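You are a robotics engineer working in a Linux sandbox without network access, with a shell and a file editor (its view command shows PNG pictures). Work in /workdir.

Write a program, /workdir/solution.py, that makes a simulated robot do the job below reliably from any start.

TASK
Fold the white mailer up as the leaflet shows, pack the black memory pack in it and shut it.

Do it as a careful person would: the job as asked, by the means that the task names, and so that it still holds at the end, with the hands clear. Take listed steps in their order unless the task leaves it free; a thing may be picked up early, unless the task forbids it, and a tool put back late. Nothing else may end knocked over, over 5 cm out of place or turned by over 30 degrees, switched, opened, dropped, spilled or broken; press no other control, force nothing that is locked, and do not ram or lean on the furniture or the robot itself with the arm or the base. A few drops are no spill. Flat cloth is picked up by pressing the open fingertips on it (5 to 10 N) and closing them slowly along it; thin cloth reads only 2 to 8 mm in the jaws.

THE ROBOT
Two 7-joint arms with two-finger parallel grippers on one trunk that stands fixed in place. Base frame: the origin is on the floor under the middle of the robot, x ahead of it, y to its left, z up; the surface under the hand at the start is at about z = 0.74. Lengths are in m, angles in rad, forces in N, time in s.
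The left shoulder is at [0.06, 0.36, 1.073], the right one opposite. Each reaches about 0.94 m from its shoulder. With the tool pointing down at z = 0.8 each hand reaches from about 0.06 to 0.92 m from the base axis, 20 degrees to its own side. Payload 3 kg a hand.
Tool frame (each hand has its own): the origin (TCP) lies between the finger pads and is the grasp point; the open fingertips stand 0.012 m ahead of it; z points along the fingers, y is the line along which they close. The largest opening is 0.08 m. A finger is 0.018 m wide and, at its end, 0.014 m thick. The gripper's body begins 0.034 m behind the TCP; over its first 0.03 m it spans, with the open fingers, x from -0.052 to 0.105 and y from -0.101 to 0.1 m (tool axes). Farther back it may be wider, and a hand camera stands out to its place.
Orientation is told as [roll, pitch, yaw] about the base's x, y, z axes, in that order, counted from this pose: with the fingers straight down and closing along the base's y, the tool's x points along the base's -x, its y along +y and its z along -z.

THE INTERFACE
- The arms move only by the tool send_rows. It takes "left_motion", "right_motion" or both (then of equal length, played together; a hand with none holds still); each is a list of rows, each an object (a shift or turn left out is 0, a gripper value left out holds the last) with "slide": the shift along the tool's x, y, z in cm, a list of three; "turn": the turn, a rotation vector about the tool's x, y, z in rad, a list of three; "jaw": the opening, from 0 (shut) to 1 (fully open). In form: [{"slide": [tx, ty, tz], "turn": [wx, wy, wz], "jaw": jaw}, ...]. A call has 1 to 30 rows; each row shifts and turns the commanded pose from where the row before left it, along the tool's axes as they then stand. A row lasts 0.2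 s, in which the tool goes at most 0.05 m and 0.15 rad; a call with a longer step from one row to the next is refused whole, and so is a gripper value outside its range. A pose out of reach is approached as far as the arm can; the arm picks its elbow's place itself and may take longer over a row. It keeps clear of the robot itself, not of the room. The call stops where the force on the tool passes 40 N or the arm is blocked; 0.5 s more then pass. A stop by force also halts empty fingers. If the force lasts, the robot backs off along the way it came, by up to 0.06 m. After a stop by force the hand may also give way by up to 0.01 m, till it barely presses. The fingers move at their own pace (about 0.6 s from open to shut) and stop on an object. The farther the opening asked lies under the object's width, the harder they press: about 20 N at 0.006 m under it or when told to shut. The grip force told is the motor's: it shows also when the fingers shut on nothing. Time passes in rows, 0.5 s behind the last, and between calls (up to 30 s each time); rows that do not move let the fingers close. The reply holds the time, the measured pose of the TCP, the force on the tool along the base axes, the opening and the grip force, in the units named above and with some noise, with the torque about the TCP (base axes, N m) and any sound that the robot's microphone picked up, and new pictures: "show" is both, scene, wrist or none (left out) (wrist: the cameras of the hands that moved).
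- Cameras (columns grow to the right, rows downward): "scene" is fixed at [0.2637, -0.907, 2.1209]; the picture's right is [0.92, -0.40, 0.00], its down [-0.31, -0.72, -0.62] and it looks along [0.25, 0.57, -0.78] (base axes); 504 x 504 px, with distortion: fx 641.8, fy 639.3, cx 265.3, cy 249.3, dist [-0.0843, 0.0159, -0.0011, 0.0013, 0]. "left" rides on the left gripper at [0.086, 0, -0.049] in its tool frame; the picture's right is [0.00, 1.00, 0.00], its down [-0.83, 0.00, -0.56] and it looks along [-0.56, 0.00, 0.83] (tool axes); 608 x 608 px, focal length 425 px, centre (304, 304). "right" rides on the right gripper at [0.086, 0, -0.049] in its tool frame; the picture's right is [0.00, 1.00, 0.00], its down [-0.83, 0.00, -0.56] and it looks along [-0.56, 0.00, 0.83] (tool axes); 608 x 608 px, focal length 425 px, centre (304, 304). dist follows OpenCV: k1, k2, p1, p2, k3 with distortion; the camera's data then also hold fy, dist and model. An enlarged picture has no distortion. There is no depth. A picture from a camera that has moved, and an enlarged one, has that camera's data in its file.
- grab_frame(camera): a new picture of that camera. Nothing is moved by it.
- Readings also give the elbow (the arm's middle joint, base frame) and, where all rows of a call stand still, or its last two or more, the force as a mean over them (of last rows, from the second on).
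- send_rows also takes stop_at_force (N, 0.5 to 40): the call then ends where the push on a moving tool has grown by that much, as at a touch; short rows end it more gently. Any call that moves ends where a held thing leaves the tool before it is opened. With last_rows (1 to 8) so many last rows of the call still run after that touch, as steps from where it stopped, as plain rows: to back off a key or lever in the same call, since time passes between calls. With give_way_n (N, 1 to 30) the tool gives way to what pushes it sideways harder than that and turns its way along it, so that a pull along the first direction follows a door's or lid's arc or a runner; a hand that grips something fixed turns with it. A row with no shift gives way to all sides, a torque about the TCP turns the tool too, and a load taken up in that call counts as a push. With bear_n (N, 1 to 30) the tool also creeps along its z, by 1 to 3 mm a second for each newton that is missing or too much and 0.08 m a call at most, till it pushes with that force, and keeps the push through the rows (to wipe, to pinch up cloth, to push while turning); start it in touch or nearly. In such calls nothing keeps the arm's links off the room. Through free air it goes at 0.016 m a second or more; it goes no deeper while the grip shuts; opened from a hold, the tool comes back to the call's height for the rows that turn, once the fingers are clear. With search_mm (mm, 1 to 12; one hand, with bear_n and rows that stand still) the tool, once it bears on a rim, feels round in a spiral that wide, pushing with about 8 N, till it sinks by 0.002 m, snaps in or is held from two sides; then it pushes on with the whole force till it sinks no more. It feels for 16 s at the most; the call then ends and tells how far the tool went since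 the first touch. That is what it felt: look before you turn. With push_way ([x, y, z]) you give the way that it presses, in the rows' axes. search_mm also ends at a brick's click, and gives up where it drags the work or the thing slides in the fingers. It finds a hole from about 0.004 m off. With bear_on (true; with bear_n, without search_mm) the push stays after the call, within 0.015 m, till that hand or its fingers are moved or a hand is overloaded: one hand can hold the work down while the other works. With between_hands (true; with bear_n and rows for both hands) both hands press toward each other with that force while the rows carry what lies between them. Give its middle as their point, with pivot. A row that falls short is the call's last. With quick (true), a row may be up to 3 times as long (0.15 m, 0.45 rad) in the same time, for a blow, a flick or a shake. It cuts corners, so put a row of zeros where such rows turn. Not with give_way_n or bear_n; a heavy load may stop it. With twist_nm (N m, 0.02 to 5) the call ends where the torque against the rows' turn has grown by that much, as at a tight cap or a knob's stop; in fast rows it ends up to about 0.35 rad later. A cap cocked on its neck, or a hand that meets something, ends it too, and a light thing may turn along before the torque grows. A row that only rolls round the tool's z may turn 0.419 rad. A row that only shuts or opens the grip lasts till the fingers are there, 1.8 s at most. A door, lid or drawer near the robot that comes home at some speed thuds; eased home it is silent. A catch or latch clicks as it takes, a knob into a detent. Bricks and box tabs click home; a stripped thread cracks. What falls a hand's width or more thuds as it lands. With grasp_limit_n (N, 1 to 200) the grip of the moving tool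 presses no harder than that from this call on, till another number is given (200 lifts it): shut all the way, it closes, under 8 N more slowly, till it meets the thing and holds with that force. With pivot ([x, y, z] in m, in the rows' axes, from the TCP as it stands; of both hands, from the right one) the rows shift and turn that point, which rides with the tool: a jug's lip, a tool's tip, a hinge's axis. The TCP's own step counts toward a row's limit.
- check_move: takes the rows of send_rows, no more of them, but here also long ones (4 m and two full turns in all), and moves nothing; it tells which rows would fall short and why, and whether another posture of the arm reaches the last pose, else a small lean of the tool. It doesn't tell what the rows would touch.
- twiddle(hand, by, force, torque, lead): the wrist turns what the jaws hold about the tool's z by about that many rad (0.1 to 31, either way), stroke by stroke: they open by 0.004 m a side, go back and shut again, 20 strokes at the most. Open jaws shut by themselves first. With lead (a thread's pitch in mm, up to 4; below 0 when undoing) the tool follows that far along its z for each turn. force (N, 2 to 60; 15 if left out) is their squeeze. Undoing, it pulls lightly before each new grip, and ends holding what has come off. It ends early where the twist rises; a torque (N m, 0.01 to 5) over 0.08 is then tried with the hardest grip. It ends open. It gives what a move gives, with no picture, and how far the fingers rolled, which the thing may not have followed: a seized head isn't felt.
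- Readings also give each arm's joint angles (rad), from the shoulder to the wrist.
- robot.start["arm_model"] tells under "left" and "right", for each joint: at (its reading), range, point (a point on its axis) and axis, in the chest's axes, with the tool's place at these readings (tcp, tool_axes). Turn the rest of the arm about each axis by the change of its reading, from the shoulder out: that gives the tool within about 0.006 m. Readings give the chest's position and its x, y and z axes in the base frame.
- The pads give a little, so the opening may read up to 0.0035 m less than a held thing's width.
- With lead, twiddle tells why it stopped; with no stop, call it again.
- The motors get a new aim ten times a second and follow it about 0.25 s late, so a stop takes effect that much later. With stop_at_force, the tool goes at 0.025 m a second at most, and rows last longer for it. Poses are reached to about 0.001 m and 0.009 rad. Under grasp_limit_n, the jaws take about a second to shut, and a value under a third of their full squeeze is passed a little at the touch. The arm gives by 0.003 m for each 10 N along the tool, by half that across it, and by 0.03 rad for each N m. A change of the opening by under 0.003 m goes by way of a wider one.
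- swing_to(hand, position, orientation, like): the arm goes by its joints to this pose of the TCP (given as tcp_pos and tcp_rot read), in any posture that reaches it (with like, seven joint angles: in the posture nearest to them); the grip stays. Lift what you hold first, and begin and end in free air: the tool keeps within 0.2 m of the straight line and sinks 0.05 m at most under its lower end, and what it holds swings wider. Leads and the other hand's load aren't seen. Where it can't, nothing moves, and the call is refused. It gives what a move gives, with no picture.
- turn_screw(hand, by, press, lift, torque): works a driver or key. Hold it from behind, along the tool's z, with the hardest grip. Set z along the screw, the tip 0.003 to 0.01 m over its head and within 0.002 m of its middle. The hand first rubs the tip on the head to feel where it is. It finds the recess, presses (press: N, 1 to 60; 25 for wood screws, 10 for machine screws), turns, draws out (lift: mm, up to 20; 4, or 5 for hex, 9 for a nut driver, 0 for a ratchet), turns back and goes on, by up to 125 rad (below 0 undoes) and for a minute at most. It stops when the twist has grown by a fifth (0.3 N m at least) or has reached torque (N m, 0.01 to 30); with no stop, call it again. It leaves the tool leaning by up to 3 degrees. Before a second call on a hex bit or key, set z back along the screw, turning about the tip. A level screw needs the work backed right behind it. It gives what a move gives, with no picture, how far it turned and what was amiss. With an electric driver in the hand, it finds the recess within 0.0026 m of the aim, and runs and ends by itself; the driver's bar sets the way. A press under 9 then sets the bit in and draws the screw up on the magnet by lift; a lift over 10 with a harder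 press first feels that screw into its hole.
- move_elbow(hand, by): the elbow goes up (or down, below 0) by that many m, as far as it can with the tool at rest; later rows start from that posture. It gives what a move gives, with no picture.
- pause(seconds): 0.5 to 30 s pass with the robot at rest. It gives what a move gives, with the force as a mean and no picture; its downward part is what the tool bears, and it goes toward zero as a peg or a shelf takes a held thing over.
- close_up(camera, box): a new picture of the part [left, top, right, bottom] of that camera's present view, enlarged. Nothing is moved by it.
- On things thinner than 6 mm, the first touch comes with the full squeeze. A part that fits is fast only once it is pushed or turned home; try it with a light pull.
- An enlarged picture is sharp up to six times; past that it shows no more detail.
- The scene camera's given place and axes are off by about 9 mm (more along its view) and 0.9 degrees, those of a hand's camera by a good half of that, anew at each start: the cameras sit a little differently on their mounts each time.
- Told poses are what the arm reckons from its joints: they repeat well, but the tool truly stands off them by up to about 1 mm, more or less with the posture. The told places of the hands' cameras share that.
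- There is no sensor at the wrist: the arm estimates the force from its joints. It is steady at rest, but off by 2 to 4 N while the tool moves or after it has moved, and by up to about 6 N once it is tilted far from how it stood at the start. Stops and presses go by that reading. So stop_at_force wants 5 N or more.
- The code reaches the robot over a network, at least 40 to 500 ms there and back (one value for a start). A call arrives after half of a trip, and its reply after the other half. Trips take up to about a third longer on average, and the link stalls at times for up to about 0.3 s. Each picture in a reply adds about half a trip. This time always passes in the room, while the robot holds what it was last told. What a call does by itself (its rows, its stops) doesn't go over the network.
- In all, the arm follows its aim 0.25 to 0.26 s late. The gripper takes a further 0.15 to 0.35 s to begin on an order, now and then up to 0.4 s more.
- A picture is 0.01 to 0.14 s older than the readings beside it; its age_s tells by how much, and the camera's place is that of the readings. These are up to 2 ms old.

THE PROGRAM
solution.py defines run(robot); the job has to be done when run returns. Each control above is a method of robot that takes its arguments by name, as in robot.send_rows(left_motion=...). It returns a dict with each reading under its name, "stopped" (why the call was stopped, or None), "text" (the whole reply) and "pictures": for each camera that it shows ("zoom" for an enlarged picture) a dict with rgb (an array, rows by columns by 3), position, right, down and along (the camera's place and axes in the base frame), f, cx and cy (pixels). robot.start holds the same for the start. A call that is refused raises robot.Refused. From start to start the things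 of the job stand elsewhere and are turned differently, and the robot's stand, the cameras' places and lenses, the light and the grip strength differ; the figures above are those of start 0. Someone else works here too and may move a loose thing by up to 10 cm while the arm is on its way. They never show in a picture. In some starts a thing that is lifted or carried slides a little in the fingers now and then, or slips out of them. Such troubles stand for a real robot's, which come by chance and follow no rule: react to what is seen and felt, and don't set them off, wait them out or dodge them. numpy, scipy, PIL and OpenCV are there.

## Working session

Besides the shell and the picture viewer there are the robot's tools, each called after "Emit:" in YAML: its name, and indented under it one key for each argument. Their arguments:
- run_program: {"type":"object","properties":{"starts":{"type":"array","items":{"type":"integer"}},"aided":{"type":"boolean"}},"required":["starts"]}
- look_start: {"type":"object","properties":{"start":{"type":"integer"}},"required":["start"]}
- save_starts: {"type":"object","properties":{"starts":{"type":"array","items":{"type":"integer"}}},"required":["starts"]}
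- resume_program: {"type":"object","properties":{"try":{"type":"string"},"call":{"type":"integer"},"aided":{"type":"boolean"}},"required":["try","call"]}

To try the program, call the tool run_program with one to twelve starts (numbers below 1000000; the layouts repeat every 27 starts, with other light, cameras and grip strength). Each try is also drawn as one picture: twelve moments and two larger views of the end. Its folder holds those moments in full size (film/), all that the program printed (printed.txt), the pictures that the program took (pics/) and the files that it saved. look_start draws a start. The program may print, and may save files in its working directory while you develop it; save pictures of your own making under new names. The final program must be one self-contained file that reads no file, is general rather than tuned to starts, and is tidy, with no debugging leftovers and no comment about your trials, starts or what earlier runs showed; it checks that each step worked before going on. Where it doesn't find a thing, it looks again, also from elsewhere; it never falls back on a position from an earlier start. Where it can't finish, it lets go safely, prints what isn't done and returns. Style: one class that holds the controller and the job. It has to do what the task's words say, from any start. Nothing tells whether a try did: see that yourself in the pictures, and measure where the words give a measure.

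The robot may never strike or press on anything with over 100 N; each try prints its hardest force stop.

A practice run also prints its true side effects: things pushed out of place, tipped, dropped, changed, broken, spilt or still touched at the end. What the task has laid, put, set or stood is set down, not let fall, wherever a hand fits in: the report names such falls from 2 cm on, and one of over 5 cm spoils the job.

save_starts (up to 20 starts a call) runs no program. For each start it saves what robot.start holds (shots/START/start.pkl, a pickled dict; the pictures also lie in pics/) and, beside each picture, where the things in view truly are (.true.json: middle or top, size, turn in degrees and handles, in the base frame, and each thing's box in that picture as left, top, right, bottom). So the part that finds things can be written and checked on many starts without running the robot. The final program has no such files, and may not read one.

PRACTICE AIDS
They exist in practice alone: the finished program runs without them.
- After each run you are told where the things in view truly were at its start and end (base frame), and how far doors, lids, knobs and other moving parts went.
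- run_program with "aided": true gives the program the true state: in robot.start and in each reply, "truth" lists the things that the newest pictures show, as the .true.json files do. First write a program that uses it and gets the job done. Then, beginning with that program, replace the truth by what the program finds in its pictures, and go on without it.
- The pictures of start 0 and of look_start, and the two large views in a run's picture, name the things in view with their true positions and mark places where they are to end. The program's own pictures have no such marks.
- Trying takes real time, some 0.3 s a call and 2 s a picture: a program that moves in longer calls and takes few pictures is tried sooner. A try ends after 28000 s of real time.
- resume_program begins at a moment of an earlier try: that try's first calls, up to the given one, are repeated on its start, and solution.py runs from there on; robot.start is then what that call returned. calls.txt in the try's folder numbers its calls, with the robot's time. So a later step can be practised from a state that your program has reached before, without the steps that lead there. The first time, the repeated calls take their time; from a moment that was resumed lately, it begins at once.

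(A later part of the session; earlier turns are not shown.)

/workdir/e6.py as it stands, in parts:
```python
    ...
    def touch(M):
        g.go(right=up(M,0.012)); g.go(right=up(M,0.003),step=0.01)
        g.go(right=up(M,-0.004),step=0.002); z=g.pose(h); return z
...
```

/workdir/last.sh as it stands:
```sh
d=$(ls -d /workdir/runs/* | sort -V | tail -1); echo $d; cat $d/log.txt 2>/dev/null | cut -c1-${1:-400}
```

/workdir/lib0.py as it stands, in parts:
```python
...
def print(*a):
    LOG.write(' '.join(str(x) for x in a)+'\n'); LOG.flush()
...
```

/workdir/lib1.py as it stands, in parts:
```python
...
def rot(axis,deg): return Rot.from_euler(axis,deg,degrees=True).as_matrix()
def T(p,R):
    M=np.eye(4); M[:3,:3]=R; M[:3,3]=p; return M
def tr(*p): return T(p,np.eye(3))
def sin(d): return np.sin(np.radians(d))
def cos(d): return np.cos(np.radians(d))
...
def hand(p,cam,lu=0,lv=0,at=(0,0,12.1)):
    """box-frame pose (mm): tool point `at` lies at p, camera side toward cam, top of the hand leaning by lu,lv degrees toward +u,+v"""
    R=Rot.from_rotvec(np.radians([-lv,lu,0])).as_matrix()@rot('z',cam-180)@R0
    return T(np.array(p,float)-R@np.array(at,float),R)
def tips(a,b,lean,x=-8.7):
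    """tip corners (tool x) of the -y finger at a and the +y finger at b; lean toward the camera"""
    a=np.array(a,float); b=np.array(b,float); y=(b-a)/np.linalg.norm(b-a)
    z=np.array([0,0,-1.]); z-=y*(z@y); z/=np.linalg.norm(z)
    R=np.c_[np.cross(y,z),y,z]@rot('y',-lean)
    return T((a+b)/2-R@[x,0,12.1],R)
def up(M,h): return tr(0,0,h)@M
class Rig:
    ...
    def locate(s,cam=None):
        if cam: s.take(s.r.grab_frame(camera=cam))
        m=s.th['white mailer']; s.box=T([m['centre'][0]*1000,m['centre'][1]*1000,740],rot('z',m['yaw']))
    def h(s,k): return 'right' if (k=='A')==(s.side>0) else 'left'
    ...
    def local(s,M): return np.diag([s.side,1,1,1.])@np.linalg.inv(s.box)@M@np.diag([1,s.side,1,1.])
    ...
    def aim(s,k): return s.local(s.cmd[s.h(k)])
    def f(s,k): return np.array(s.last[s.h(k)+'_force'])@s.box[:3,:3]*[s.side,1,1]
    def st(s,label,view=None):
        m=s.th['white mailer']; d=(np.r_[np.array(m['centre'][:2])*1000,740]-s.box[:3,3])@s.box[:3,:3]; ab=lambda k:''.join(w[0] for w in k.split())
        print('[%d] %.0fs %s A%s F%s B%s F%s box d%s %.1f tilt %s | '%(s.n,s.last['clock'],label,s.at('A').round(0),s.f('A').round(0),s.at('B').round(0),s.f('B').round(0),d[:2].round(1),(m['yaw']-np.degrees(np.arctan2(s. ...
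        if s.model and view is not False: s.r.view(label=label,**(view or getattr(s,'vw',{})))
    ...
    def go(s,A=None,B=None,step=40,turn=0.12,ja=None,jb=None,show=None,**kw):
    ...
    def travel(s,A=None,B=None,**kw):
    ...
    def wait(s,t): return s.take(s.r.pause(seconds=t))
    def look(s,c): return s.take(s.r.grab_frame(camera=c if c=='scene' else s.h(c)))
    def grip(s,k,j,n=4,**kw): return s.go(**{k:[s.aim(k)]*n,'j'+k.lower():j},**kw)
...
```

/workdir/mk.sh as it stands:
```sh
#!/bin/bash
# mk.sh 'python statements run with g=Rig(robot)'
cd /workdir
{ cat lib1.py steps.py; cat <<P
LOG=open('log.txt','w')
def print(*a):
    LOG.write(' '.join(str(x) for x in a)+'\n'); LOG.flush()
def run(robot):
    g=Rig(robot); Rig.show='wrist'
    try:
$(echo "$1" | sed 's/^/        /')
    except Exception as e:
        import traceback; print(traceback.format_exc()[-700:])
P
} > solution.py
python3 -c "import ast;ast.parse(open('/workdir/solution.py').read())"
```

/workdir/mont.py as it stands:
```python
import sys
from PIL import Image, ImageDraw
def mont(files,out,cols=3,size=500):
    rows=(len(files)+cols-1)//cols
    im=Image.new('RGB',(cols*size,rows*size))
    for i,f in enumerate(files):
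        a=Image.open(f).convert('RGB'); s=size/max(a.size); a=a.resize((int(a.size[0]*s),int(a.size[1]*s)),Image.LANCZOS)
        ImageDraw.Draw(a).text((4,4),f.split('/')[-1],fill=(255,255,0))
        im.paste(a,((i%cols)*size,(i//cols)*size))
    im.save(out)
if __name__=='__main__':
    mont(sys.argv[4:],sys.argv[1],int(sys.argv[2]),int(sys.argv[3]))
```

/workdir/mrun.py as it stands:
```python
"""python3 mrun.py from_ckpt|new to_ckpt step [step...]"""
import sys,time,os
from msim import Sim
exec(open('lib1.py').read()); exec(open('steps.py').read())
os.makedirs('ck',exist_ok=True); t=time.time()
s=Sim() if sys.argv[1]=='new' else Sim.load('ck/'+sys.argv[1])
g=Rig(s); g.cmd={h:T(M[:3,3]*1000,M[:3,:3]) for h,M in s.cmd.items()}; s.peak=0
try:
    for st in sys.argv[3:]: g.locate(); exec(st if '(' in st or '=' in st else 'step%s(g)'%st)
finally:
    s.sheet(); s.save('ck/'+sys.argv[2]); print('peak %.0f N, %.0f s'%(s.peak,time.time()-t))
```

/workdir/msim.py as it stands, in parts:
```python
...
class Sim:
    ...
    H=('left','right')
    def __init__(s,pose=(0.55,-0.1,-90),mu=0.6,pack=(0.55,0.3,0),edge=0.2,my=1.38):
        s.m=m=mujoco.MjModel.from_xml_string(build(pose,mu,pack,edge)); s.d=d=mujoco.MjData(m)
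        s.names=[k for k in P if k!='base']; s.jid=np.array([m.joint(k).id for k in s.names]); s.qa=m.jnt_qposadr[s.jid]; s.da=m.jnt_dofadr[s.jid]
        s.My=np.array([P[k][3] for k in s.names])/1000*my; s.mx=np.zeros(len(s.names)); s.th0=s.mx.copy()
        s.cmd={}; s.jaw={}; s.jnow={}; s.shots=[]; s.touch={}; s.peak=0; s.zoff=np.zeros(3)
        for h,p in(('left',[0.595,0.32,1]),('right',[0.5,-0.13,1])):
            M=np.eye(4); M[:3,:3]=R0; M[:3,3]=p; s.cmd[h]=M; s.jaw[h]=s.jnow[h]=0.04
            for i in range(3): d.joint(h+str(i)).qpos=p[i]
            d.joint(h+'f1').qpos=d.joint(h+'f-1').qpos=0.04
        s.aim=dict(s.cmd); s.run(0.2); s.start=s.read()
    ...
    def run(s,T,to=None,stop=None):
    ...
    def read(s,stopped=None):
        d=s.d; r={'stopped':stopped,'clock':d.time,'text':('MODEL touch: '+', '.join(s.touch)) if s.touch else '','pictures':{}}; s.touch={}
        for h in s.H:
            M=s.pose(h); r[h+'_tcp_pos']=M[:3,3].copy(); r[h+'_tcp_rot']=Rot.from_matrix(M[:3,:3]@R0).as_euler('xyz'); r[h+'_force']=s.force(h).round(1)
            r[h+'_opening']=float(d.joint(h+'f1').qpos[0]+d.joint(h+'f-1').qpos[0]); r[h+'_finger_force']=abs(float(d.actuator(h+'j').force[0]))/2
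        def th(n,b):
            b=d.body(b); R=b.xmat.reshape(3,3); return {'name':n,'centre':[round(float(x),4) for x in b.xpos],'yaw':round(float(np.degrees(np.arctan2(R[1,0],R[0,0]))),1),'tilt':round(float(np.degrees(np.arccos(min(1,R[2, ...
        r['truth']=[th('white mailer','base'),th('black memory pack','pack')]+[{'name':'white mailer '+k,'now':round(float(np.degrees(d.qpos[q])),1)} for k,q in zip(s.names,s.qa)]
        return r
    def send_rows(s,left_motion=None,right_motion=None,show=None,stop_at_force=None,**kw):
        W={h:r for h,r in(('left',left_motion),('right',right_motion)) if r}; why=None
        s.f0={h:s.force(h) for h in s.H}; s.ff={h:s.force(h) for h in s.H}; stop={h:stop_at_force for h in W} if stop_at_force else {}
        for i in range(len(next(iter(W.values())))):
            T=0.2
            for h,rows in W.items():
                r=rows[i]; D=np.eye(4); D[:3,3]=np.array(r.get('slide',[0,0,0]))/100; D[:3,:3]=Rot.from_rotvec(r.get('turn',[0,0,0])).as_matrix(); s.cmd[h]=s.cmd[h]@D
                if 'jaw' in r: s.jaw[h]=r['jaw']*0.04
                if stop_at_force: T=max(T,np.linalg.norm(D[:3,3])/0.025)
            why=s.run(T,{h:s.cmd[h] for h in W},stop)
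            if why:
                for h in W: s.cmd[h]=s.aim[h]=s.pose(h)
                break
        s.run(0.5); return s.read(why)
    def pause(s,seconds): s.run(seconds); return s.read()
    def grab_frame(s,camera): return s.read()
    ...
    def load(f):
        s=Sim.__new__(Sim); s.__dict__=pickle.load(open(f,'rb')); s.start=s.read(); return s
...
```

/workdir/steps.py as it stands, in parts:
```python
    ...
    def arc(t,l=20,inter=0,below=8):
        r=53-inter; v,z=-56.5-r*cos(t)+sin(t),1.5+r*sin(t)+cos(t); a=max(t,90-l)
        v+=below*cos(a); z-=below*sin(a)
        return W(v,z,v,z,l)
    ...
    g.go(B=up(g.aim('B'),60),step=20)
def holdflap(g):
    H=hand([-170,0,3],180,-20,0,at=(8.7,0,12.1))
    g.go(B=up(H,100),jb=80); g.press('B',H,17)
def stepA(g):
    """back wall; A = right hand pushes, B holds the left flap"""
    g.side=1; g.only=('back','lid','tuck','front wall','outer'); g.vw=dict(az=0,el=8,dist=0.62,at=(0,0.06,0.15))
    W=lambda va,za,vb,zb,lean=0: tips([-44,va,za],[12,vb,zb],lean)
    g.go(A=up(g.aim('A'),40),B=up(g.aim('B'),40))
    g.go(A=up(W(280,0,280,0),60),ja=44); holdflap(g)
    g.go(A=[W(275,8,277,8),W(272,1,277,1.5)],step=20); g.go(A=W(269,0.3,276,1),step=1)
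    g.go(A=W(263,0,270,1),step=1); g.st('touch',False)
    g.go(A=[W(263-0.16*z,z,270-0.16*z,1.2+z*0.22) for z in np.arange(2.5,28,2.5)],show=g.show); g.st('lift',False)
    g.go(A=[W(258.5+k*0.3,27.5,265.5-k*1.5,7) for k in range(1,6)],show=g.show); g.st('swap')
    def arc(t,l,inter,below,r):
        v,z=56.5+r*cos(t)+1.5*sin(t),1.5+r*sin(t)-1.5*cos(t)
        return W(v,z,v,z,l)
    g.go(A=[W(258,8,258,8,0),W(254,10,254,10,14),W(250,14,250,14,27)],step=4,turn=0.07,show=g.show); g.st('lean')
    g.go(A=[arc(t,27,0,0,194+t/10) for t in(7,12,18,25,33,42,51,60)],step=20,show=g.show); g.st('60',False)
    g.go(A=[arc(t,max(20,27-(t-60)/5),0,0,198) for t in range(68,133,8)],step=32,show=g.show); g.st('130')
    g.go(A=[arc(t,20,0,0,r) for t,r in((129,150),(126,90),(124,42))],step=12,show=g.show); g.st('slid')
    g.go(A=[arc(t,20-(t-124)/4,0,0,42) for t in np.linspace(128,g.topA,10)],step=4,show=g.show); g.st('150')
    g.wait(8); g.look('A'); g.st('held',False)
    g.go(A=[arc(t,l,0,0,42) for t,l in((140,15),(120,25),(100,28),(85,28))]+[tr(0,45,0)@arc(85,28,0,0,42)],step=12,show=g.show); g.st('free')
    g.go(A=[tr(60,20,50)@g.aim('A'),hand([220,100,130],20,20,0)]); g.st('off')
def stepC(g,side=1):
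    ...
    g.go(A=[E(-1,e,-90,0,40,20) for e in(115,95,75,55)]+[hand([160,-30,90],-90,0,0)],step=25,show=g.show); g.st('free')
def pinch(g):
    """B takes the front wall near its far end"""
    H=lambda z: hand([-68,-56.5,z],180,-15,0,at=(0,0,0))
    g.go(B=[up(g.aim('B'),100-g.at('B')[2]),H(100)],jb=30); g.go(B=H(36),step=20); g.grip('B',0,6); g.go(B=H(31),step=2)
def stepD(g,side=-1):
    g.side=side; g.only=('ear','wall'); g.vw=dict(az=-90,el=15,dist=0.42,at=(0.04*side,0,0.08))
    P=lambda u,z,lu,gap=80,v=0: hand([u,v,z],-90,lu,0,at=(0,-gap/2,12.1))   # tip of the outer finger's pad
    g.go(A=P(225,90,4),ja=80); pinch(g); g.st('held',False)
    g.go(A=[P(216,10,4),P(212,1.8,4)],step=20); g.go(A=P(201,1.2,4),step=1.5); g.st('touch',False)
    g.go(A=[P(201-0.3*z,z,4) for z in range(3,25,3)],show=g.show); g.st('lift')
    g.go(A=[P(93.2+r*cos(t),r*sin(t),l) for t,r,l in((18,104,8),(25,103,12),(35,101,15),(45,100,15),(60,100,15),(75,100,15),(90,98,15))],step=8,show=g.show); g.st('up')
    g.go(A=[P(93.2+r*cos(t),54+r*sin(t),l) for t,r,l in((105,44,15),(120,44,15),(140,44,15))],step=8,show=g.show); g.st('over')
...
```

```bash
cd /workdir
cat > arm.py <<'E'
"""approximate kinematics and arm-arm clearance (mm, world)"""
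import numpy as np, pickle
from scipy.spatial.transform import Rotation as Rot
AM=pickle.load(open('/workdir/shots/4/start.pkl','rb'))['arm_model']
def rodr(a,t):
    K=np.array([[0,-a[2],a[1]],[a[2],0,-a[0]],[-a[1],a[0],0]]); return np.eye(3)+np.sin(t)*K+(1-np.cos(t))*K@K
class Arm:
    def __init__(s,h):
        m=AM[h]; s.h=h; s.q0=np.array(m['at']); s.q=s.q0.copy(); s.lim=np.array(m['range']); s.p=np.array(m['point'])*1000+[0,0,1073]; s.a=np.array(m['axis']); s.a/=np.linalg.norm(s.a,axis=1)[:,None]
        s.M0=np.eye(4); s.M0[:3,:3]=Rot.from_matrix(np.array(m['tool_axes']).T).as_matrix(); s.M0[:3,3]=np.array(m['tcp'])*1000+[0,0,1073]
        p=s.p; w=p[4]; f=s.a[4]*np.sign(s.a[4]@(w-p[3])); side=s.a[5]*np.sign(s.a[5][1])*(1 if h=='right' else -1)*BULGE; z=s.M0[:3,2]
        S=[(4,w+side*45,58),(4,w-f*230,60),(4,w-f*180+side*35,52),(3,p[3],70),(3,w-f*300,62)]+[(4,w-f*k+side*75,33) for k in(60,100,140)]
        S+=[(5,w,52),(5,p[6]-107*z-35*z,50),(5,p[6]-107*z,50),(5,p[6]-80*z,46),(5,(w+p[6]-107*z)/2,50)]
        H=[((0,0,-135),46),((0,0,-110),40),((-36,0,-65),20),((90,0,-66),26),((55,0,-92),16)]+[((0,y,zz),r) for y in(-78,-52,-26,0,26,52,78) for zz,r in((-56,23),(-78,27))]
        S+=[(6,(s.M0@[*c,1])[:3],r) for c,r in H]
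        s.sl=np.array([x[0] for x in S]); s.sc=np.array([[*x[1],1] for x in S]); s.sr=np.array([x[2] for x in S])
    def fk(s,q):
        M=np.eye(4); L=[]; J=[]
        for i in range(7):
            J.append(((M@[*s.p[i],1])[:3],M[:3,:3]@s.a[i])); R=rodr(s.a[i],q[i]-s.q0[i]); D=np.eye(4); D[:3,:3]=R; D[:3,3]=s.p[i]-R@s.p[i]; M=M@D; L.append(M)
        E=M@s.M0; return E,np.array([np.r_[np.cross(a,E[:3,3]-p)/300,a] for p,a in J]).T,np.array(L)
    def ik(s,G,n=12):
        q=s.q.copy()
        for k in range(n):
            E,J,L=s.fk(q); e=np.r_[(G[:3,3]-E[:3,3])/300,Rot.from_matrix(G[:3,:3]@E[:3,:3].T).as_rotvec()]
            Ji=J.T@np.linalg.inv(J@J.T+1e-3*np.eye(6)); pull=(s.q0-q)*[.1,.3,.3,.1,.1,.1,0]*(k<n-3)
            q=np.clip(q+np.clip(Ji@e+(np.eye(7)-Ji@J)@pull,-.3,.3),*s.lim.T)
        s.q=q; E,J,L=s.fk(q); s.c=np.einsum('nij,nj->ni',L[s.sl],s.sc)[:,:3]
        s.err=max(np.linalg.norm(G[:3,3]-E[:3,3]),300*Rot.from_matrix(G[:3,:3]@E[:3,:3].T).magnitude()); return s.err
    def jump(s,G):
        m=1 if s.h=='right' else -1; az=np.degrees(np.arctan2(m*G[1,3]+360,G[0,3]-60)); z=-G[:3,2]; a=np.cross([0,0,1],z); w=a/max(np.linalg.norm(a),1e-9)*np.arccos(np.clip(z[2],-1,1))
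        x=Rot.from_rotvec(-w).apply(G[:3,0].copy()); c=(m*np.degrees(np.arctan2(x[1],x[0]))-az-45)%360+az+45
        s.q=s.q0.copy(); s.q[0]=np.radians(az); s.q[6]=np.clip(np.radians(az-c+180),*s.lim[6]); return s.ik(G,40)
def clearance(A,B):
    d=np.linalg.norm(A.c[:,None]-B.c[None],axis=2)-A.sr[:,None]-B.sr[None]; i,j=np.unravel_index(d.argmin(),d.shape); return d[i,j],A.sl[i]+1,B.sl[j]+1
BULGE=1
E
cat > t1.py <<'E'
import arm
exec(open('lib1.py').read())
for bulge in(1,-1):
    arm.BULGE=bulge; L,R=arm.Arm('left'),arm.Arm('right')
    box=T([509,-34,740],rot('z',-86))
    H=hand([0,12,3],90,0,25,at=(8.7,0,12.1))
    R.jump(box@up(H,44)); 
    for p in([-180,-25,189],[-165,-38,185]):
        L.jump(box@hand(p,-92)); print(bulge,'refused case',arm.clearance(L,R),R.err,L.err,R.q.round(2))
    W=lambda v,z,l: tips([-28,v,z],[28,v,z],l)
    for c in([594,-120],[480,-80],[600,-220]):
      for yaw in(-178,-160,-140,-120,-90):
        box=T([*c,740],rot('z',yaw)); out=[]
        for hv,(v,z,l) in((12,(-104,0,0)),(12,(-45,45,20)),(46,(-15,25,13))):
            R.jump(box@hand([0,hv,3],90,0,25,at=(8.7,0,12.1))); L.jump(box@hand([0,v,z],-90,0,-l,at=(-8.7,0,12.1))); out.append('%4.0f(%d,%d)'%arm.clearance(L,R)+('!' if max(L.err,R.err)>2 else ''))
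        print('  ',c,yaw,*out)
E
python3 t1.py
```

```text
1 refused case (np.float64(15.799526034521818), np.int64(7), np.int64(5)) 1.1192464765279656e-08 9.123605566590204e-10 [ 0.46  0.65  0.11  1.83  0.16  1.06 -2.75]
1 refused case (np.float64(8.61005023280191), np.int64(7), np.int64(5)) 1.1192464765279656e-08 9.358784991795462e-10 [ 0.46  0.65  0.11  1.83  0.16  1.06 -2.75]
   [594, -120] -178   42(6,5)   21(7,7)    6(7,7)
   [594, -120] -160   31(6,5)   21(7,7)    6(7,7)
   [594, -120] -140   21(6,5)   21(7,7)    6(7,7)
   [594, -120] -120   14(6,5)   21(7,7)    6(7,7)
   [594, -120] -90   11(6,5)   14(6,5)   -8(6,5)
   [480, -80] -178   25(6,5)   10(5,5)    6(7,7)
   [480, -80] -160   23(6,5)   21(7,7)    6(7,7)
   [480, -80] -140   19(6,5)   21(7,7)    6(7,7)
   [480, -80] -120   14(6,5)   21(7,7)    6(7,7)
   [480, -80] -90   13(6,5)   21(7,7)    6(7,7)
   [600, -220] -178   30(6,5)   21(7,7)    6(7,7)
   [600, -220] -160   22(6,5)   21(7,7)    6(7,7)
   [600, -220] -140   15(6,5)   21(7,7)    6(7,7)
   [600, -220] -120   12(6,5)   21(7,7)    4(6,5)
   [600, -220] -90   20(6,5)   18(6,5)    6(7,7)
-1 refused case (np.float64(65.5973305308571), np.int64(7), np.int64(6)) 1.1192464765279656e-08 9.123605566590204e-10 [ 0.46  0.65  0.11  1.83  0.16  1.06 -2.75]
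-1 refused case (np.float64(57.40455163651691), np.int64(7), np.int64(6)) 1.1192464765279656e-08 9.358784991795462e-10 [ 0.46  0.65  0.11  1.83  0.16  1.06 -2.75]
   [594, -120] -178   42(7,7)   21(7,7)    6(7,7)
   [594, -120] -160   42(7,7)   21(7,7)    6(7,7)
   [594, -120] -140   42(7,7)   21(7,7)    6(7,7)
   [594, -120] -120   42(7,7)   21(7,7)    6(7,7)
   [594, -120] -90   34(6,6)   21(7,7)    6(7,7)
   [480, -80] -178   42(7,7)   21(7,7)    6(7,7)
   [480, -80] -160   42(7,7)   21(7,7)    6(7,7)
   [480, -80] -140   42(7,7)   21(7,7)    6(7,7)
   [480, -80] -120   42(7,7)   21(7,7)    6(7,7)
   [480, -80] -90   37(6,6)   21(7,7)    6(7,7)
   [600, -220] -178   42(7,7)   21(7,7)    6(7,7)
   [600, -220] -160   42(7,7)   21(7,7)    6(7,7)
   [600, -220] -140   42(7,7)   21(7,7)    6(7,7)
   [600, -220] -120   42(7,7)   21(7,7)    6(7,7)
   [600, -220] -90   30(6,6)   21(7,7)    6(7,7)
```

```bash
cd /workdir && python3 - <<'E'
s=open('steps.py').read()
s=s.replace("def holdflap(g):",'''def pinch(g,u=-56,lean=22,z=26,push=0):
    """B takes the front wall"""
    H=lambda zz,du=0: hand([u+du,-58,zz],180,-lean,0)
    g.travel(B=[H(110,-25),H(70,-5)],jb=36); g.go(B=H(z),step=20); g.grip('B',0,5)
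    if push: g.go(B=H(z-push/2.4),step=2)
def unpinch(g,to=None):
    g.grip('B',36,3); g.travel(B=[tr(-10,0,50)@g.aim('B'),tr(-40,0,100)@g.aim('B')]+([to] if to is not None else []))
def shift(g,x,y,yaw):
    """B holds the front wall and slides the mailer to a new place"""
    y0=np.degrees(np.arctan2(g.box[1,0],g.box[0,0])); d=(yaw-y0+180)%360-180; M=g.cmd[g.h('B')]; p0=g.box[:3,3]
    g.go(B=[g.local(T(p0+(np.r_[x,y,740]-p0)*k,rot('z',y0+d*k))@np.linalg.inv(g.box)@M) for k in np.linspace(0,1,20)[1:]],step=20,turn=0.1,show=g.show); g.locate()
def holdflap(g):''',1)
i=s.index('def pinch(g):'); j=s.index('def stepD'); s=s[:i]+s[j:]
s=s.replace("""    g.go(A=up(g.aim('A'),40),B=up(g.aim('B'),40))
    g.go(A=up(W(280,0,280,0),60),ja=44); holdflap(g)""","""    g.travel(A=[up(W(280,0,280,0),120),up(W(280,0,280,0),50)],ja=44); holdflap(g)""")
s=s.replace("g.go(B=up(H,100),jb=80); g.press","g.travel(B=[up(H,110),up(H,40)],jb=80); g.press")
s=s.replace("g.go(A=[tr(60,20,50)@g.aim('A'),hand([220,100,130],20,20,0)]); g.st('off')","g.travel(A=[tr(60,20,50)@g.aim('A'),hand([260,100,130],20,10,0)]); g.st('off')")
open('steps.py','w').write(s)
E
./mk.sh "stepB(g); g.locate('scene'); g.st('end')
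g.travel(B=hand([0,250,150],90,0,0)); g.side=1
pinch(g,0,0); g.st('pinched'); shift(g,560,-170,-135); g.st('moved'); unpinch(g); g.locate('scene'); g.st('let go')
stepA(g); g.look('scene'); g.st('A done')"
```

```text
(no output)
```

Emit:
run_program:
  starts: [26]
  aided: true

```text
start 26: the program ran to its end; ended at 114 s after 45 calls; force stops 0; side effects: mailer flap is still touched; mailer left inner is still touched; picture: runs/023_start26/film.png
truly, at the start (base frame, m): white mailer middle [0.594, -0.12, 0.741], turned -178.0 degrees; black memory pack middle [0.563, 0.139, 0.753], turned 50.0 degrees; white mailer inside top [0.594, -0.124, 0.743], turned -178.0 degrees; microswitch middle [0.545, 0.227, 0.745], turned -97.0 degrees; white mailer right back ear middle [0.482, -0.206, 0.741], turned to 0.0 degrees (shut 90.0, open 0.0); microswitch middle [0.596, 0.227, 0.745], turned -93.0 degrees; white mailer right lid wing middle [0.499, -0.289, 0.741], turned to 0.0 degrees (shut 90.0, open 0.0); microswitch middle [0.544, 0.296, 0.745], turned -86.0 degrees; white mailer back wall middle [0.597, -0.203, 0.741], turned to -0.0 degrees (shut 90.0, open 0.0); white mailer lid middle [0.6, -0.284, 0.741], turned to -0.0 degrees (shut 90.0, open 0.0); white mailer right outer wall middle [0.474, -0.124, 0.741], turned to -0.0 degrees (shut 90.0, open 0.0); microswitch middle [0.596, 0.296, 0.745], turned -81.0 degrees; steel stick middle [0.663, 0.286, 0.784], turned -90.0 degrees; white mailer right wall top middle [0.444, -0.126, 0.741], turned to -0.0 degrees (shut 90.0, open 0.0); white dust washer middle [0.663, 0.212, 0.746], turned 90.0 degrees; white mailer right inner wall middle [0.415, -0.127, 0.741], turned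 to -0.0 degrees (shut 90.0, open 0.0)
truly, at the end (base frame, m): white mailer middle [0.557, -0.166, 0.742], turned -136.0 degrees; black memory pack middle [0.563, 0.139, 0.753], turned 50.0 degrees; white mailer inside top [0.56, -0.169, 0.743], turned -136.0 degrees; white mailer left inner wall middle [0.685, -0.041, 0.741], turned to 0.5 degrees (shut 90.0, open 0.0); white mailer tuck flap middle [0.543, -0.152, 0.91], turned to 3.2 degrees (shut 90.0, open 0.0); white mailer left outer wall middle [0.643, -0.082, 0.742], turned to -0.0 degrees (shut 90.0, open 0.0); white mailer left back ear middle [0.673, -0.121, 0.765], turned to 1.4 degrees (shut 90.0, open 0.0); white mailer lid middle [0.568, -0.177, 0.841], turned to 9.6 degrees (shut 90.0, open 0.0); white mailer left lid wing middle [0.64, -0.106, 0.842], turned to 0.2 degrees (shut 90.0, open 0.0); white mailer right lid wing middle [0.496, -0.248, 0.842], turned to 0.0 degrees (shut 90.0, open 0.0); white mailer front wall middle [0.516, -0.124, 0.768], turned to 85.5 degrees (shut 90.0, open 0.0); white mailer back wall middle [0.591, -0.201, 0.767], turned to 107.2 degrees (shut 90.0, open 0.0); white mailer right front ear middle [0.432, -0.201, 0.766], turned to -9.7 degrees (shut 90.0, open 0.0); white mailer right back ear middle [0.509, -0.281, 0.766], turned to 0.2 degrees (shut 90.0, open 0.0); white mailer right outer wall middle [0.471, -0.25, 0.742], turned to 0.1 degrees (shut 90.0, open 0.0); white mailer right wall top middle [0.45, -0.271, 0.742], turned to -0.0 degrees (shut 90.0, open 0.0)
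truly, parts that move: white mailer right back ear turns from 90 (shut) to 0 (open) degrees: 0 at the start, 0 to 0.2 on the way, 0.2 at the end; white mailer right lid wing turns from 90 (shut) to 0 (open) degrees: 0 at the start, 0 to 0 on the way, 0 at the end; white mailer back wall turns from 90 (shut) to 0 (open) degrees: -0 at the start, -0 to 107.2 on the way, 107.2 at the end; white mailer lid turns from 90 (shut) to 0 (open) degrees: -0 at the start, -0 to 12.4 on the way, 9.6 at the end; white mailer right outer wall turns from 90 (shut) to 0 (open) degrees: -0 at the start, -0 to 0.5 on the way, 0.1 at the end; white mailer right wall top turns from 90 (shut) to 0 (open) degrees: -0 at the start, -0 to -0 on the way, -0 at the end; white mailer right inner wall turns from 90 (shut) to 0 (open) degrees: -0 at the start, -0 to -0 on the way, -0 at the end; white mailer front wall turns from 90 (shut) to 0 (open) degrees: 0 at the start, 0 to 144.3 on the way, 85.5 at the end
```

```bash
cd /workdir && ./last.sh
```

```text
/workdir/runs/023_start26
[6] 14s hold A[  -0. -129.   41.] F[-1. -1.  1.] B[1. 4. 7.] F[-6. -0. 18.] box d[0. 0.] 0.0 tilt 0 | 
[9] 20s touch A[   1. -121.    2.] F[  1. -11.   2.] B[2. 4. 7.] F[-7.  0. 18.] box d[0. 0.] 0.0 tilt 0 | 
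[10] 22s lift A[   2. -120.    4.] F[ 1. -6. -1.] B[2. 4. 7.] F[-5.  1. 17.] box d[0. 1.] 0.0 tilt 0 | fw 8
[11] 25s swap A[  -0. -118.    4.] F[ -1. -10.   0.] B[2. 5. 7.] F[-4.  1. 18.] box d[-1.  1.] 0.0 tilt 0 | fw 6
[12] 29s 45 A[   1. -103.   29.] F[ -2. -11.   3.] B[2. 6. 7.] F[-1.  3. 15.] box d[-0.9  2. ] 0.0 tilt 0 | fw 40
[13] 33s 100 A[  -0. -100.   29.] F[-0. -1. -0.] B[2. 6. 7.] F[-4.  3. 16.] box d[-0.9  2. ] 0.0 tilt 0 | fw 45
[19] 45s 150 A[  1. -28.  27.] F[-3. -7. 12.] B[ 0. 38.  7.] F[-2. -1. 16.] box d[-0.9  2. ] 0.0 tilt 0 | fw 143 lfe -16 rfe -16
[21] 58s free A[ -0. -83.  85.] F[-0. -1.  0.] B[ 0. 38.  7.] F[-1. -2. 16.] box d[-0.9  3. ] 0.0 tilt 0 | fw 86 lfe -10 rfe -10
[23] 60s end A[ -1. -86.  84.] F[-1. -1. -0.] B[-3. 35. 59.] F[-2. -1. -2.] box d[0. 0.] 0.0 tilt 0 | fw 86 lfe -10 rfe -10
[27] 71s pinched A[  0. 250. 150.] F[0. 1. 1.] B[ -0. -58.  25.] F[-0.  0.  1.] box d[-0.1 -2. ] 0.0 tilt 0 | fw 90 lfe -10 rfe -10
[28] 76s moved A[113. 176. 150.] F[-1.  2.  1.] B[ -1. -57.  26.] F[-1. -1. -0.] box d[0. 0.] 0.0 tilt 0 | fw 90 lfe -10 rfe -10
[31] 80s let go A[113. 176. 150.] F[0. 0. 1.] B[-41. -58. 125.] F[ 0.  0. -2.] box d[0. 0.] 0.0 tilt 0 | fw 86 lfe -10 rfe -10
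[40] 97s touch A[-16. 278.   2.] F[ 1.  8. -1.] B[-162.   -0.    6.] F[ 2. -4. 16.] box d[-0.7 -0.7] 0.0 tilt 0 | fw 86
[41] 100s lift A[-16. 274.  20.] F[ 1.  5. -2.] B[-163.   -1.    6.] F[ 0. -5. 17.] box d[-0.7 -2.1] 0.0 tilt 0 | bw 4 fw 86 l 5
[42] 103s swap A[-13. 271.  19.] F[3. 5. 0.] B[-163.   -1.    6.] F[ 0. -5. 16.] box d[-0.7 -3.5] -1.0 tilt 0 | bw 4 fw 86 l 5 tf 1
[43] 107s lean A[-14. 260.  12.] F[3. 5. 1.] B[-163.   -1.    6.] F[-0. -7. 18.] box d[-0.7 -3.5] -1.0 tilt 0 | bw 4 fw 86 l 5 tf 1
[44] 111s 60 A[-16. 165. 171.] F[ 1. -0. -2.] B[-163.   -1.    6.] F[ 0. -6. 16.] box d[-0.7 -3.5] -1.0 tilt 0 | bw 49 fw 86 lbe 1 low -4 l 12 tf 3
   [45] right hand out of reach, approached as far as the arm can: row 8 (row 8: the arm would meet the other arm; short by 0.028 m and 0.0 rad)
[45] 114s FAIL A[-16. -20. 179.] F[ 1.  2. -1.] B[-163.   -1.    6.] F[ 0. -3. 15.] box d[-0.7 -3.5] -1.0 tilt 0 | bw 107 fw 86 l 10 tf 3
Traceback (most recent call last):
  File "solution.py", line 197, in run
    stepA(g); g.look('scene'); g.st('A done')
    ~~~~~^^^
  File "solution.py", line 159, in stepA
    g.go(A=[arc(t,max(20,27-(t-60)/5),0,0,198) for t in range(68,133,8)],step=32,show=g.show); g.st('130')
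    ~~~~^^^^^^^^^^^^^^^^^^^^^^^^^^^^^^^^^^^^^^^^^^^^^^^^^^^^^^^^^^^^^^^^^^^^^^^^^^^^^^^^^^^^^
  File "solution.py", line 82, in go
    if 'out of reach' in r['text'] or (r['stopped'] and 'stop_at_force' not in kw): s.st('FAIL'); raise RuntimeError('fell short')
                                                                                                  ^^^^^^^^^^^^^^^^^^^^^^^^^^^^^^^^
RuntimeError: fell short
```

```bash
cd /workdir && python3 - <<'E'
s=open('msim.py').read()
s=s.replace("            why=s.run(T,{h:s.cmd[h] for h in W},stop)\n","            s.armcheck()\n            why=s.run(T,{h:s.cmd[h] for h in W},stop)\n")
s=s.replace("    def pause(s,seconds)","""    def armcheck(s):
        import arm
        new=not hasattr(s,'arms')
        if new: s.arms={h:arm.Arm(h) for h in s.H}
        for h,a in s.arms.items():
            G=s.cmd[h].copy(); G[:3,3]*=1000
            if (a.jump(G) if new else a.ik(G,6))>3: s.touch['%s IK q=%s'%(h,[i+1 for i in range(7) if min(abs(a.q[i]-a.lim[i]))<0.01])]=1
        c=arm.clearance(*s.arms.values())
        if c[0]<(12 if c[1]==c[2]==7 else 30): k='arms %d-%d'%c[1:]; s.touch[k]=min(s.touch.get(k,99),round(c[0]))
    def pause(s,seconds)""")
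s=s.replace("', '.join(s.touch)","', '.join(k+(' %d'%v if k.startswith('arms') else '') for k,v in s.touch.items())")
s=s.replace("pose=(0.55,-0.1,-90)","pose=(0.594,-0.12,-178)")
open('msim.py','w').write(s)
s=open('steps.py').read()
i=s.index("    g.go(A=[arc(t,max(20,27-(t-60)/5)"); j=s.index("    g.wait(8); g.look('A')")
s=s[:i]+"""    g.go(A=[arc(t,28,0,0,198) for t in range(68,101,8)],step=32,show=g.show); g.st('100')
    g.go(A=[arc(t,l,0,0,r) for t,r,l in((105,175,28),(109,140,27),(113,90,24),(118,42,21))],step=12,show=g.show); g.st('slid')
    g.go(A=[arc(t,20-(t-124)/4,0,0,42) for t in np.linspace(122,g.topA,10)],step=4,show=g.show); g.st('150')
"""+s[j:]
s=s.replace("tips([-44,va,za],[12,vb,zb],lean)","tips([-28,va,za],[28,vb,zb],lean)")
open('steps.py','w').write(s)
E
python3 mrun.py new b B "g.travel(B=hand([0,250,150],90,0,0)); g.side=1; pinch(g,0,0)" | grep -i model
for yaw in -135 -120 -105; do echo $yaw; python3 mrun.py b a$yaw "shift(g,560,-170,$yaw); unpinch(g)" A | grep -iE 'model|off|peak'; done
```

```text
   [19] MODEL touch: arms 7-7 11
   [21] MODEL touch: arms 7-7 8
-135
   [18] MODEL touch: lid / right side
   [22] MODEL touch: lid / right side
[23] 104s off A[260. 100. 130.] F[0. 0. 0.] B[-162.   -0.    6.] F[ 0. -0. 17.] box d[ -0.7 -10.5] -2.8 tilt 0.0 | bw 79 fw 83
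peak 27 N, 38 s
-120
   [15] MODEL touch: right IK q=[]
   [16] MODEL touch: right IK q=[]
   [18] MODEL touch: lid / right side
   [22] MODEL touch: lid / right side
[23] 105s off A[260. 100. 130.] F[0. 0. 0.] B[-162.   -0.    6.] F[-0. -0. 17.] box d[ -0.7 -10.6] -2.9 tilt 0.0 | bw 79 fw 83
peak 27 N, 36 s
-105
   [15] MODEL touch: right IK q=[]
   [16] MODEL touch: right IK q=[]
   [18] MODEL touch: lid / right side
   [22] MODEL touch: lid / right side
[23] 105s off A[260. 100. 130.] F[0. 0. 0.] B[-162.   -0.    6.] F[-0. -0. 17.] box d[ -0.7 -10.6] -2.9 tilt 0.0 | bw 79 fw 83
peak 21 N, 33 s
```

```bash
cd /workdir && ./mk.sh "stepA(g); g.look('scene'); g.st('A done')
g.go(B=up(g.aim('B'),60),step=20); g.locate('scene'); g.travel(B=hand([-200,-80,130],180,-10,0)); pinch(g,-56,22); g.st('pinched'); shift(g,570,-190,-90); g.st('moved')"
```

```text
(no output)
```

Emit:
resume_program:
  try: "023_start26"
  call: 31
  aided: true

```text
start 26: the program ran to its end; ended at 154 s after 28 calls; force stops 0; side effects: mailer front is still touched; picture: runs/024_start26/film.png
truly, at the start (base frame, m): white mailer middle [0.594, -0.12, 0.741], turned -178.0 degrees; black memory pack middle [0.563, 0.139, 0.753], turned 50.0 degrees; white mailer inside top [0.594, -0.124, 0.743], turned -178.0 degrees; microswitch middle [0.545, 0.227, 0.745], turned -97.0 degrees; white mailer right back ear middle [0.482, -0.206, 0.741], turned to 0.0 degrees (shut 90.0, open 0.0); microswitch middle [0.596, 0.227, 0.745], turned -93.0 degrees; white mailer right lid wing middle [0.499, -0.289, 0.741], turned to 0.0 degrees (shut 90.0, open 0.0); microswitch middle [0.544, 0.296, 0.745], turned -86.0 degrees; white mailer back wall middle [0.597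, -0.203, 0.741], turned to -0.0 degrees (shut 90.0, open 0.0); white mailer lid middle [0.6, -0.284, 0.741], turned to -0.0 degrees (shut 90.0, open 0.0); white mailer right outer wall middle [0.474, -0.124, 0.741], turned to -0.0 degrees (shut 90.0, open 0.0); microswitch middle [0.596, 0.296, 0.745], turned -81.0 degrees; steel stick middle [0.663, 0.286, 0.784], turned -90.0 degrees; white mailer right wall top middle [0.444, -0.126, 0.741], turned to -0.0 degrees (shut 90.0, open 0.0); white dust washer middle [0.663, 0.212, 0.746], turned 90.0 degrees; white mailer right inner wall middle [0.415, -0.127, 0.741], turned to -0.0 degrees (shut 90.0, open 0.0)
truly, at the end (base frame, m): white mailer middle [0.568, -0.191, 0.742], turned -90.0 degrees; white mailer inside top [0.572, -0.191, 0.743], turned -90.0 degrees; white mailer left front ear middle [0.508, -0.076, 0.767], turned to -9.7 degrees (shut 90.0, open 0.0); white mailer front wall middle [0.512, -0.191, 0.768], turned to 89.8 degrees (shut 90.0, open 0.0); white mailer left outer wall middle [0.569, -0.071, 0.742], turned to 0.1 degrees (shut 90.0, open 0.0); white mailer left wall top middle [0.569, -0.041, 0.742], turned to -0.3 degrees (shut 90.0, open 0.0); white mailer left back ear middle [0.631, -0.077, 0.766], turned to -0.6 degrees (shut 90.0, open 0.0); white mailer back wall middle [0.631, -0.191, 0.767], turned to 76.4 degrees (shut 90.0, open 0.0); white mailer left inner wall middle [0.569, -0.012, 0.742], turned to 0.3 degrees (shut 90.0, open 0.0); white mailer left lid wing middle [0.651, -0.09, 0.848], turned to 0.2 degrees (shut 90.0, open 0.0); white mailer lid middle [0.65, -0.191, 0.846], turned to 0.2 degrees (shut 90.0, open 0.0); white mailer right front ear middle [0.507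, -0.305, 0.767], turned to -9.7 degrees (shut 90.0, open 0.0); white mailer right outer wall middle [0.568, -0.311, 0.742], turned to 0.0 degrees (shut 90.0, open 0.0); white mailer right inner wall middle [0.567, -0.37, 0.742], turned to 0.0 degrees (shut 90.0, open 0.0); white mailer right wall top middle [0.568, -0.341, 0.742], turned to 0.0 degrees (shut 90.0, open 0.0); white mailer right back ear middle [0.63, -0.306, 0.766], turned to -0.6 degrees (shut 90.0, open 0.0)
truly, parts that move: white mailer right back ear turns from 90 (shut) to 0 (open) degrees: 0 at the start, -11.5 to 0.2 on the way, -0.6 at the end; white mailer right lid wing turns from 90 (shut) to 0 (open) degrees: 0 at the start, 0 to 0 on the way, 0 at the end; white mailer back wall turns from 90 (shut) to 0 (open) degrees: -0 at the start, -0 to 141.6 on the way, 76.4 at the end; white mailer lid turns from 90 (shut) to 0 (open) degrees: -0 at the start, -0 to 12.4 on the way, 0.2 at the end; white mailer right outer wall turns from 90 (shut) to 0 (open) degrees: -0 at the start, -0 to 0.5 on the way, 0 at the end; white mailer right wall top turns from 90 (shut) to 0 (open) degrees: -0 at the start, -0 to -0 on the way, 0 at the end; white mailer right inner wall turns from 90 (shut) to 0 (open) degrees: -0 at the start, -0 to -0 on the way, 0 at the end; white mailer front wall turns from 90 (shut) to 0 (open) degrees: 0 at the start, 0 to 144.3 on the way, 89.8 at the end
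```

```bash
cd /workdir && ./last.sh
```

```text
/workdir/runs/024_start26
[9] 97s touch A[ -0. 277.   1.] F[ 1.  7. -0.] B[-162.   -0.    6.] F[ 1. -1. 15.] box d[-0.7 -0.7] 0.0 tilt 0 | fw 86
[10] 100s lift A[ -0. 273.  19.] F[ 0.  4. -2.] B[-162.   -1.    6.] F[ 1. -4. 16.] box d[-0.  -2.8] 0.0 tilt 0 | bw 4 fw 86 l 5
[11] 102s swap A[  1. 271.  19.] F[4. 4. 1.] B[-162.   -1.    6.] F[ 0. -4. 15.] box d[-0.7 -3.5] -1.0 tilt 0 | bw 4 fw 86 l 5 tf 1
[12] 106s lean A[  0. 260.  11.] F[ 2.  5. -1.] B[-163.   -1.    6.] F[-1. -7. 17.] box d[-0.7 -3.5] -1.0 tilt 0 | bw 4 fw 86 l 5 tf 1
[13] 111s 60 A[ -0. 165. 170.] F[ 1.  2. -3.] B[-163.   -1.    6.] F[-0. -5. 14.] box d[-0.7 -3.5] -1.0 tilt 0 | bw 49 fw 86 low -3 l 12 tf 3
[14] 113s 100 A[ -0.  31. 193.] F[-1.  3. -1.] B[-163.   -1.    6.] F[ 0. -2. 14.] box d[-0.7 -3.5] -1.0 tilt 0 | bw 91 fw 86 l 11 tf 3
[15] 117s slid A[-0. 47. 37.] F[1. 3. 4.] B[-163.   -1.    6.] F[-0. -5. 15.] box d[-0.7 -3.5] -1.0 tilt 0 | bw 113 fw 86
[16] 121s 150 A[-1. 33. 26.] F[ 4.  8. 10.] B[-163.   -1.    6.] F[-0. -3. 16.] box d[-0.7 -3.5] -1.0 tilt 0 | bw 139 fw 86 rbe -4
[18] 130s held A[-1. 31. 25.] F[3. 4. 8.] B[-163.   -1.    6.] F[-0. -3. 16.] box d[-0.  -4.2] -1.0 tilt 0 | bw 142 fw 86 rbe -12
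[19] 134s free A[  0. 114.  39.] F[ 1. -2. -1.] B[-163.   -1.    6.] F[-0. -3. 16.] box d[-0.  -4.2] -1.0 tilt 0 | bw 83 fw 86
[20] 138s off A[259.  99. 130.] F[-0. -2. -1.] B[-163.   -1.    6.] F[-0. -3. 16.] box d[-0.7 -3.5] -1.0 tilt 0 | bw 83 fw 86
[21] 138s A done A[259.  99. 130.] F[-0. -2. -1.] B[-163.   -1.    6.] F[-0. -3. 16.] box d[-0.7 -3.5] -1.0 tilt 0 | bw 83 fw 86
[27] 149s pinched A[257. 109. 130.] F[-1. -1.  1.] B[-56. -59.  26.] F[ 1. -1. -2.] box d[ 0.7 -2.1] 0.0 tilt 0 | bw 81 fw 90
[28] 154s moved A[ 232. -121.  130.] F[-1. -1.  1.] B[-57. -56.  26.] F[-1.  1.  1.] box d[0. 0.] 0.0 tilt 0 | bw 76 fw 90
```

```bash
cd /workdir && ls runs/024_start26/pics | tail -8; cat runs/024_start26/calls.txt | tail -12; python3 mont.py v/a.png 3 500 runs/024_start26/film/09* runs/024_start26/film/1[01]* $(ls runs/024_start26/pics/*.png | tail -3)
```

```text
068_right.json
068_right.png
071_scene.json
071_scene.png
073_scene.json
073_scene.png
079_left.json
079_left.png
48 129.9 s pause
49 130.4 s grab_frame
50 133.7 s send_rows
51 138.3 s send_rows
52 138.8 s grab_frame
53 140.6 s send_rows
54 141.1 s grab_frame
55 143.2 s send_rows
56 145.1 s send_rows
57 146.7 s send_rows
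58 149.1 s send_rows
59 153.9 s send_rows
```

View /workdir/v/a.png

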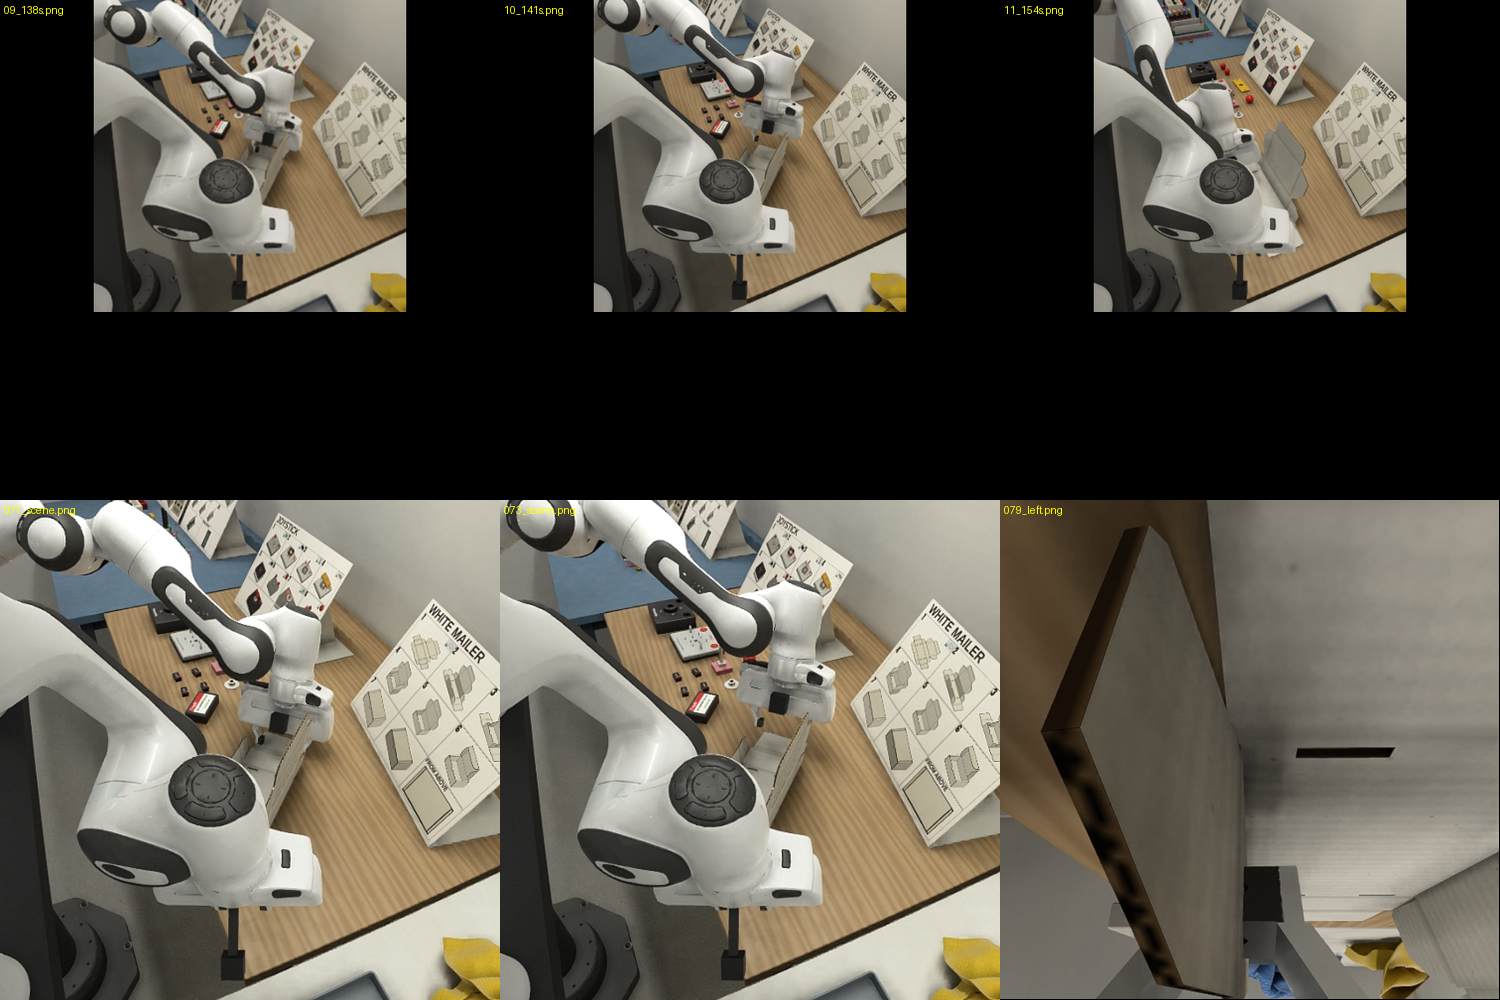

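```bash
cd /workdir && ./mk.sh "g.only=('wall','lid','ear')
g.look('scene'); g.st('0')
for i in range(3): g.wait(10); g.look('scene'); g.st('wait')
g.travel(A=[hand([260,150,130],90,0,20),hand([0,150,130],90,0,28)],ja=0)
for v in(100,84,76,68,60,50,40,68,100): g.go(A=hand([0,v,130],90,0,28),step=8,show='scene'); g.st('v%d'%v)"
```

```text
(no output)
```

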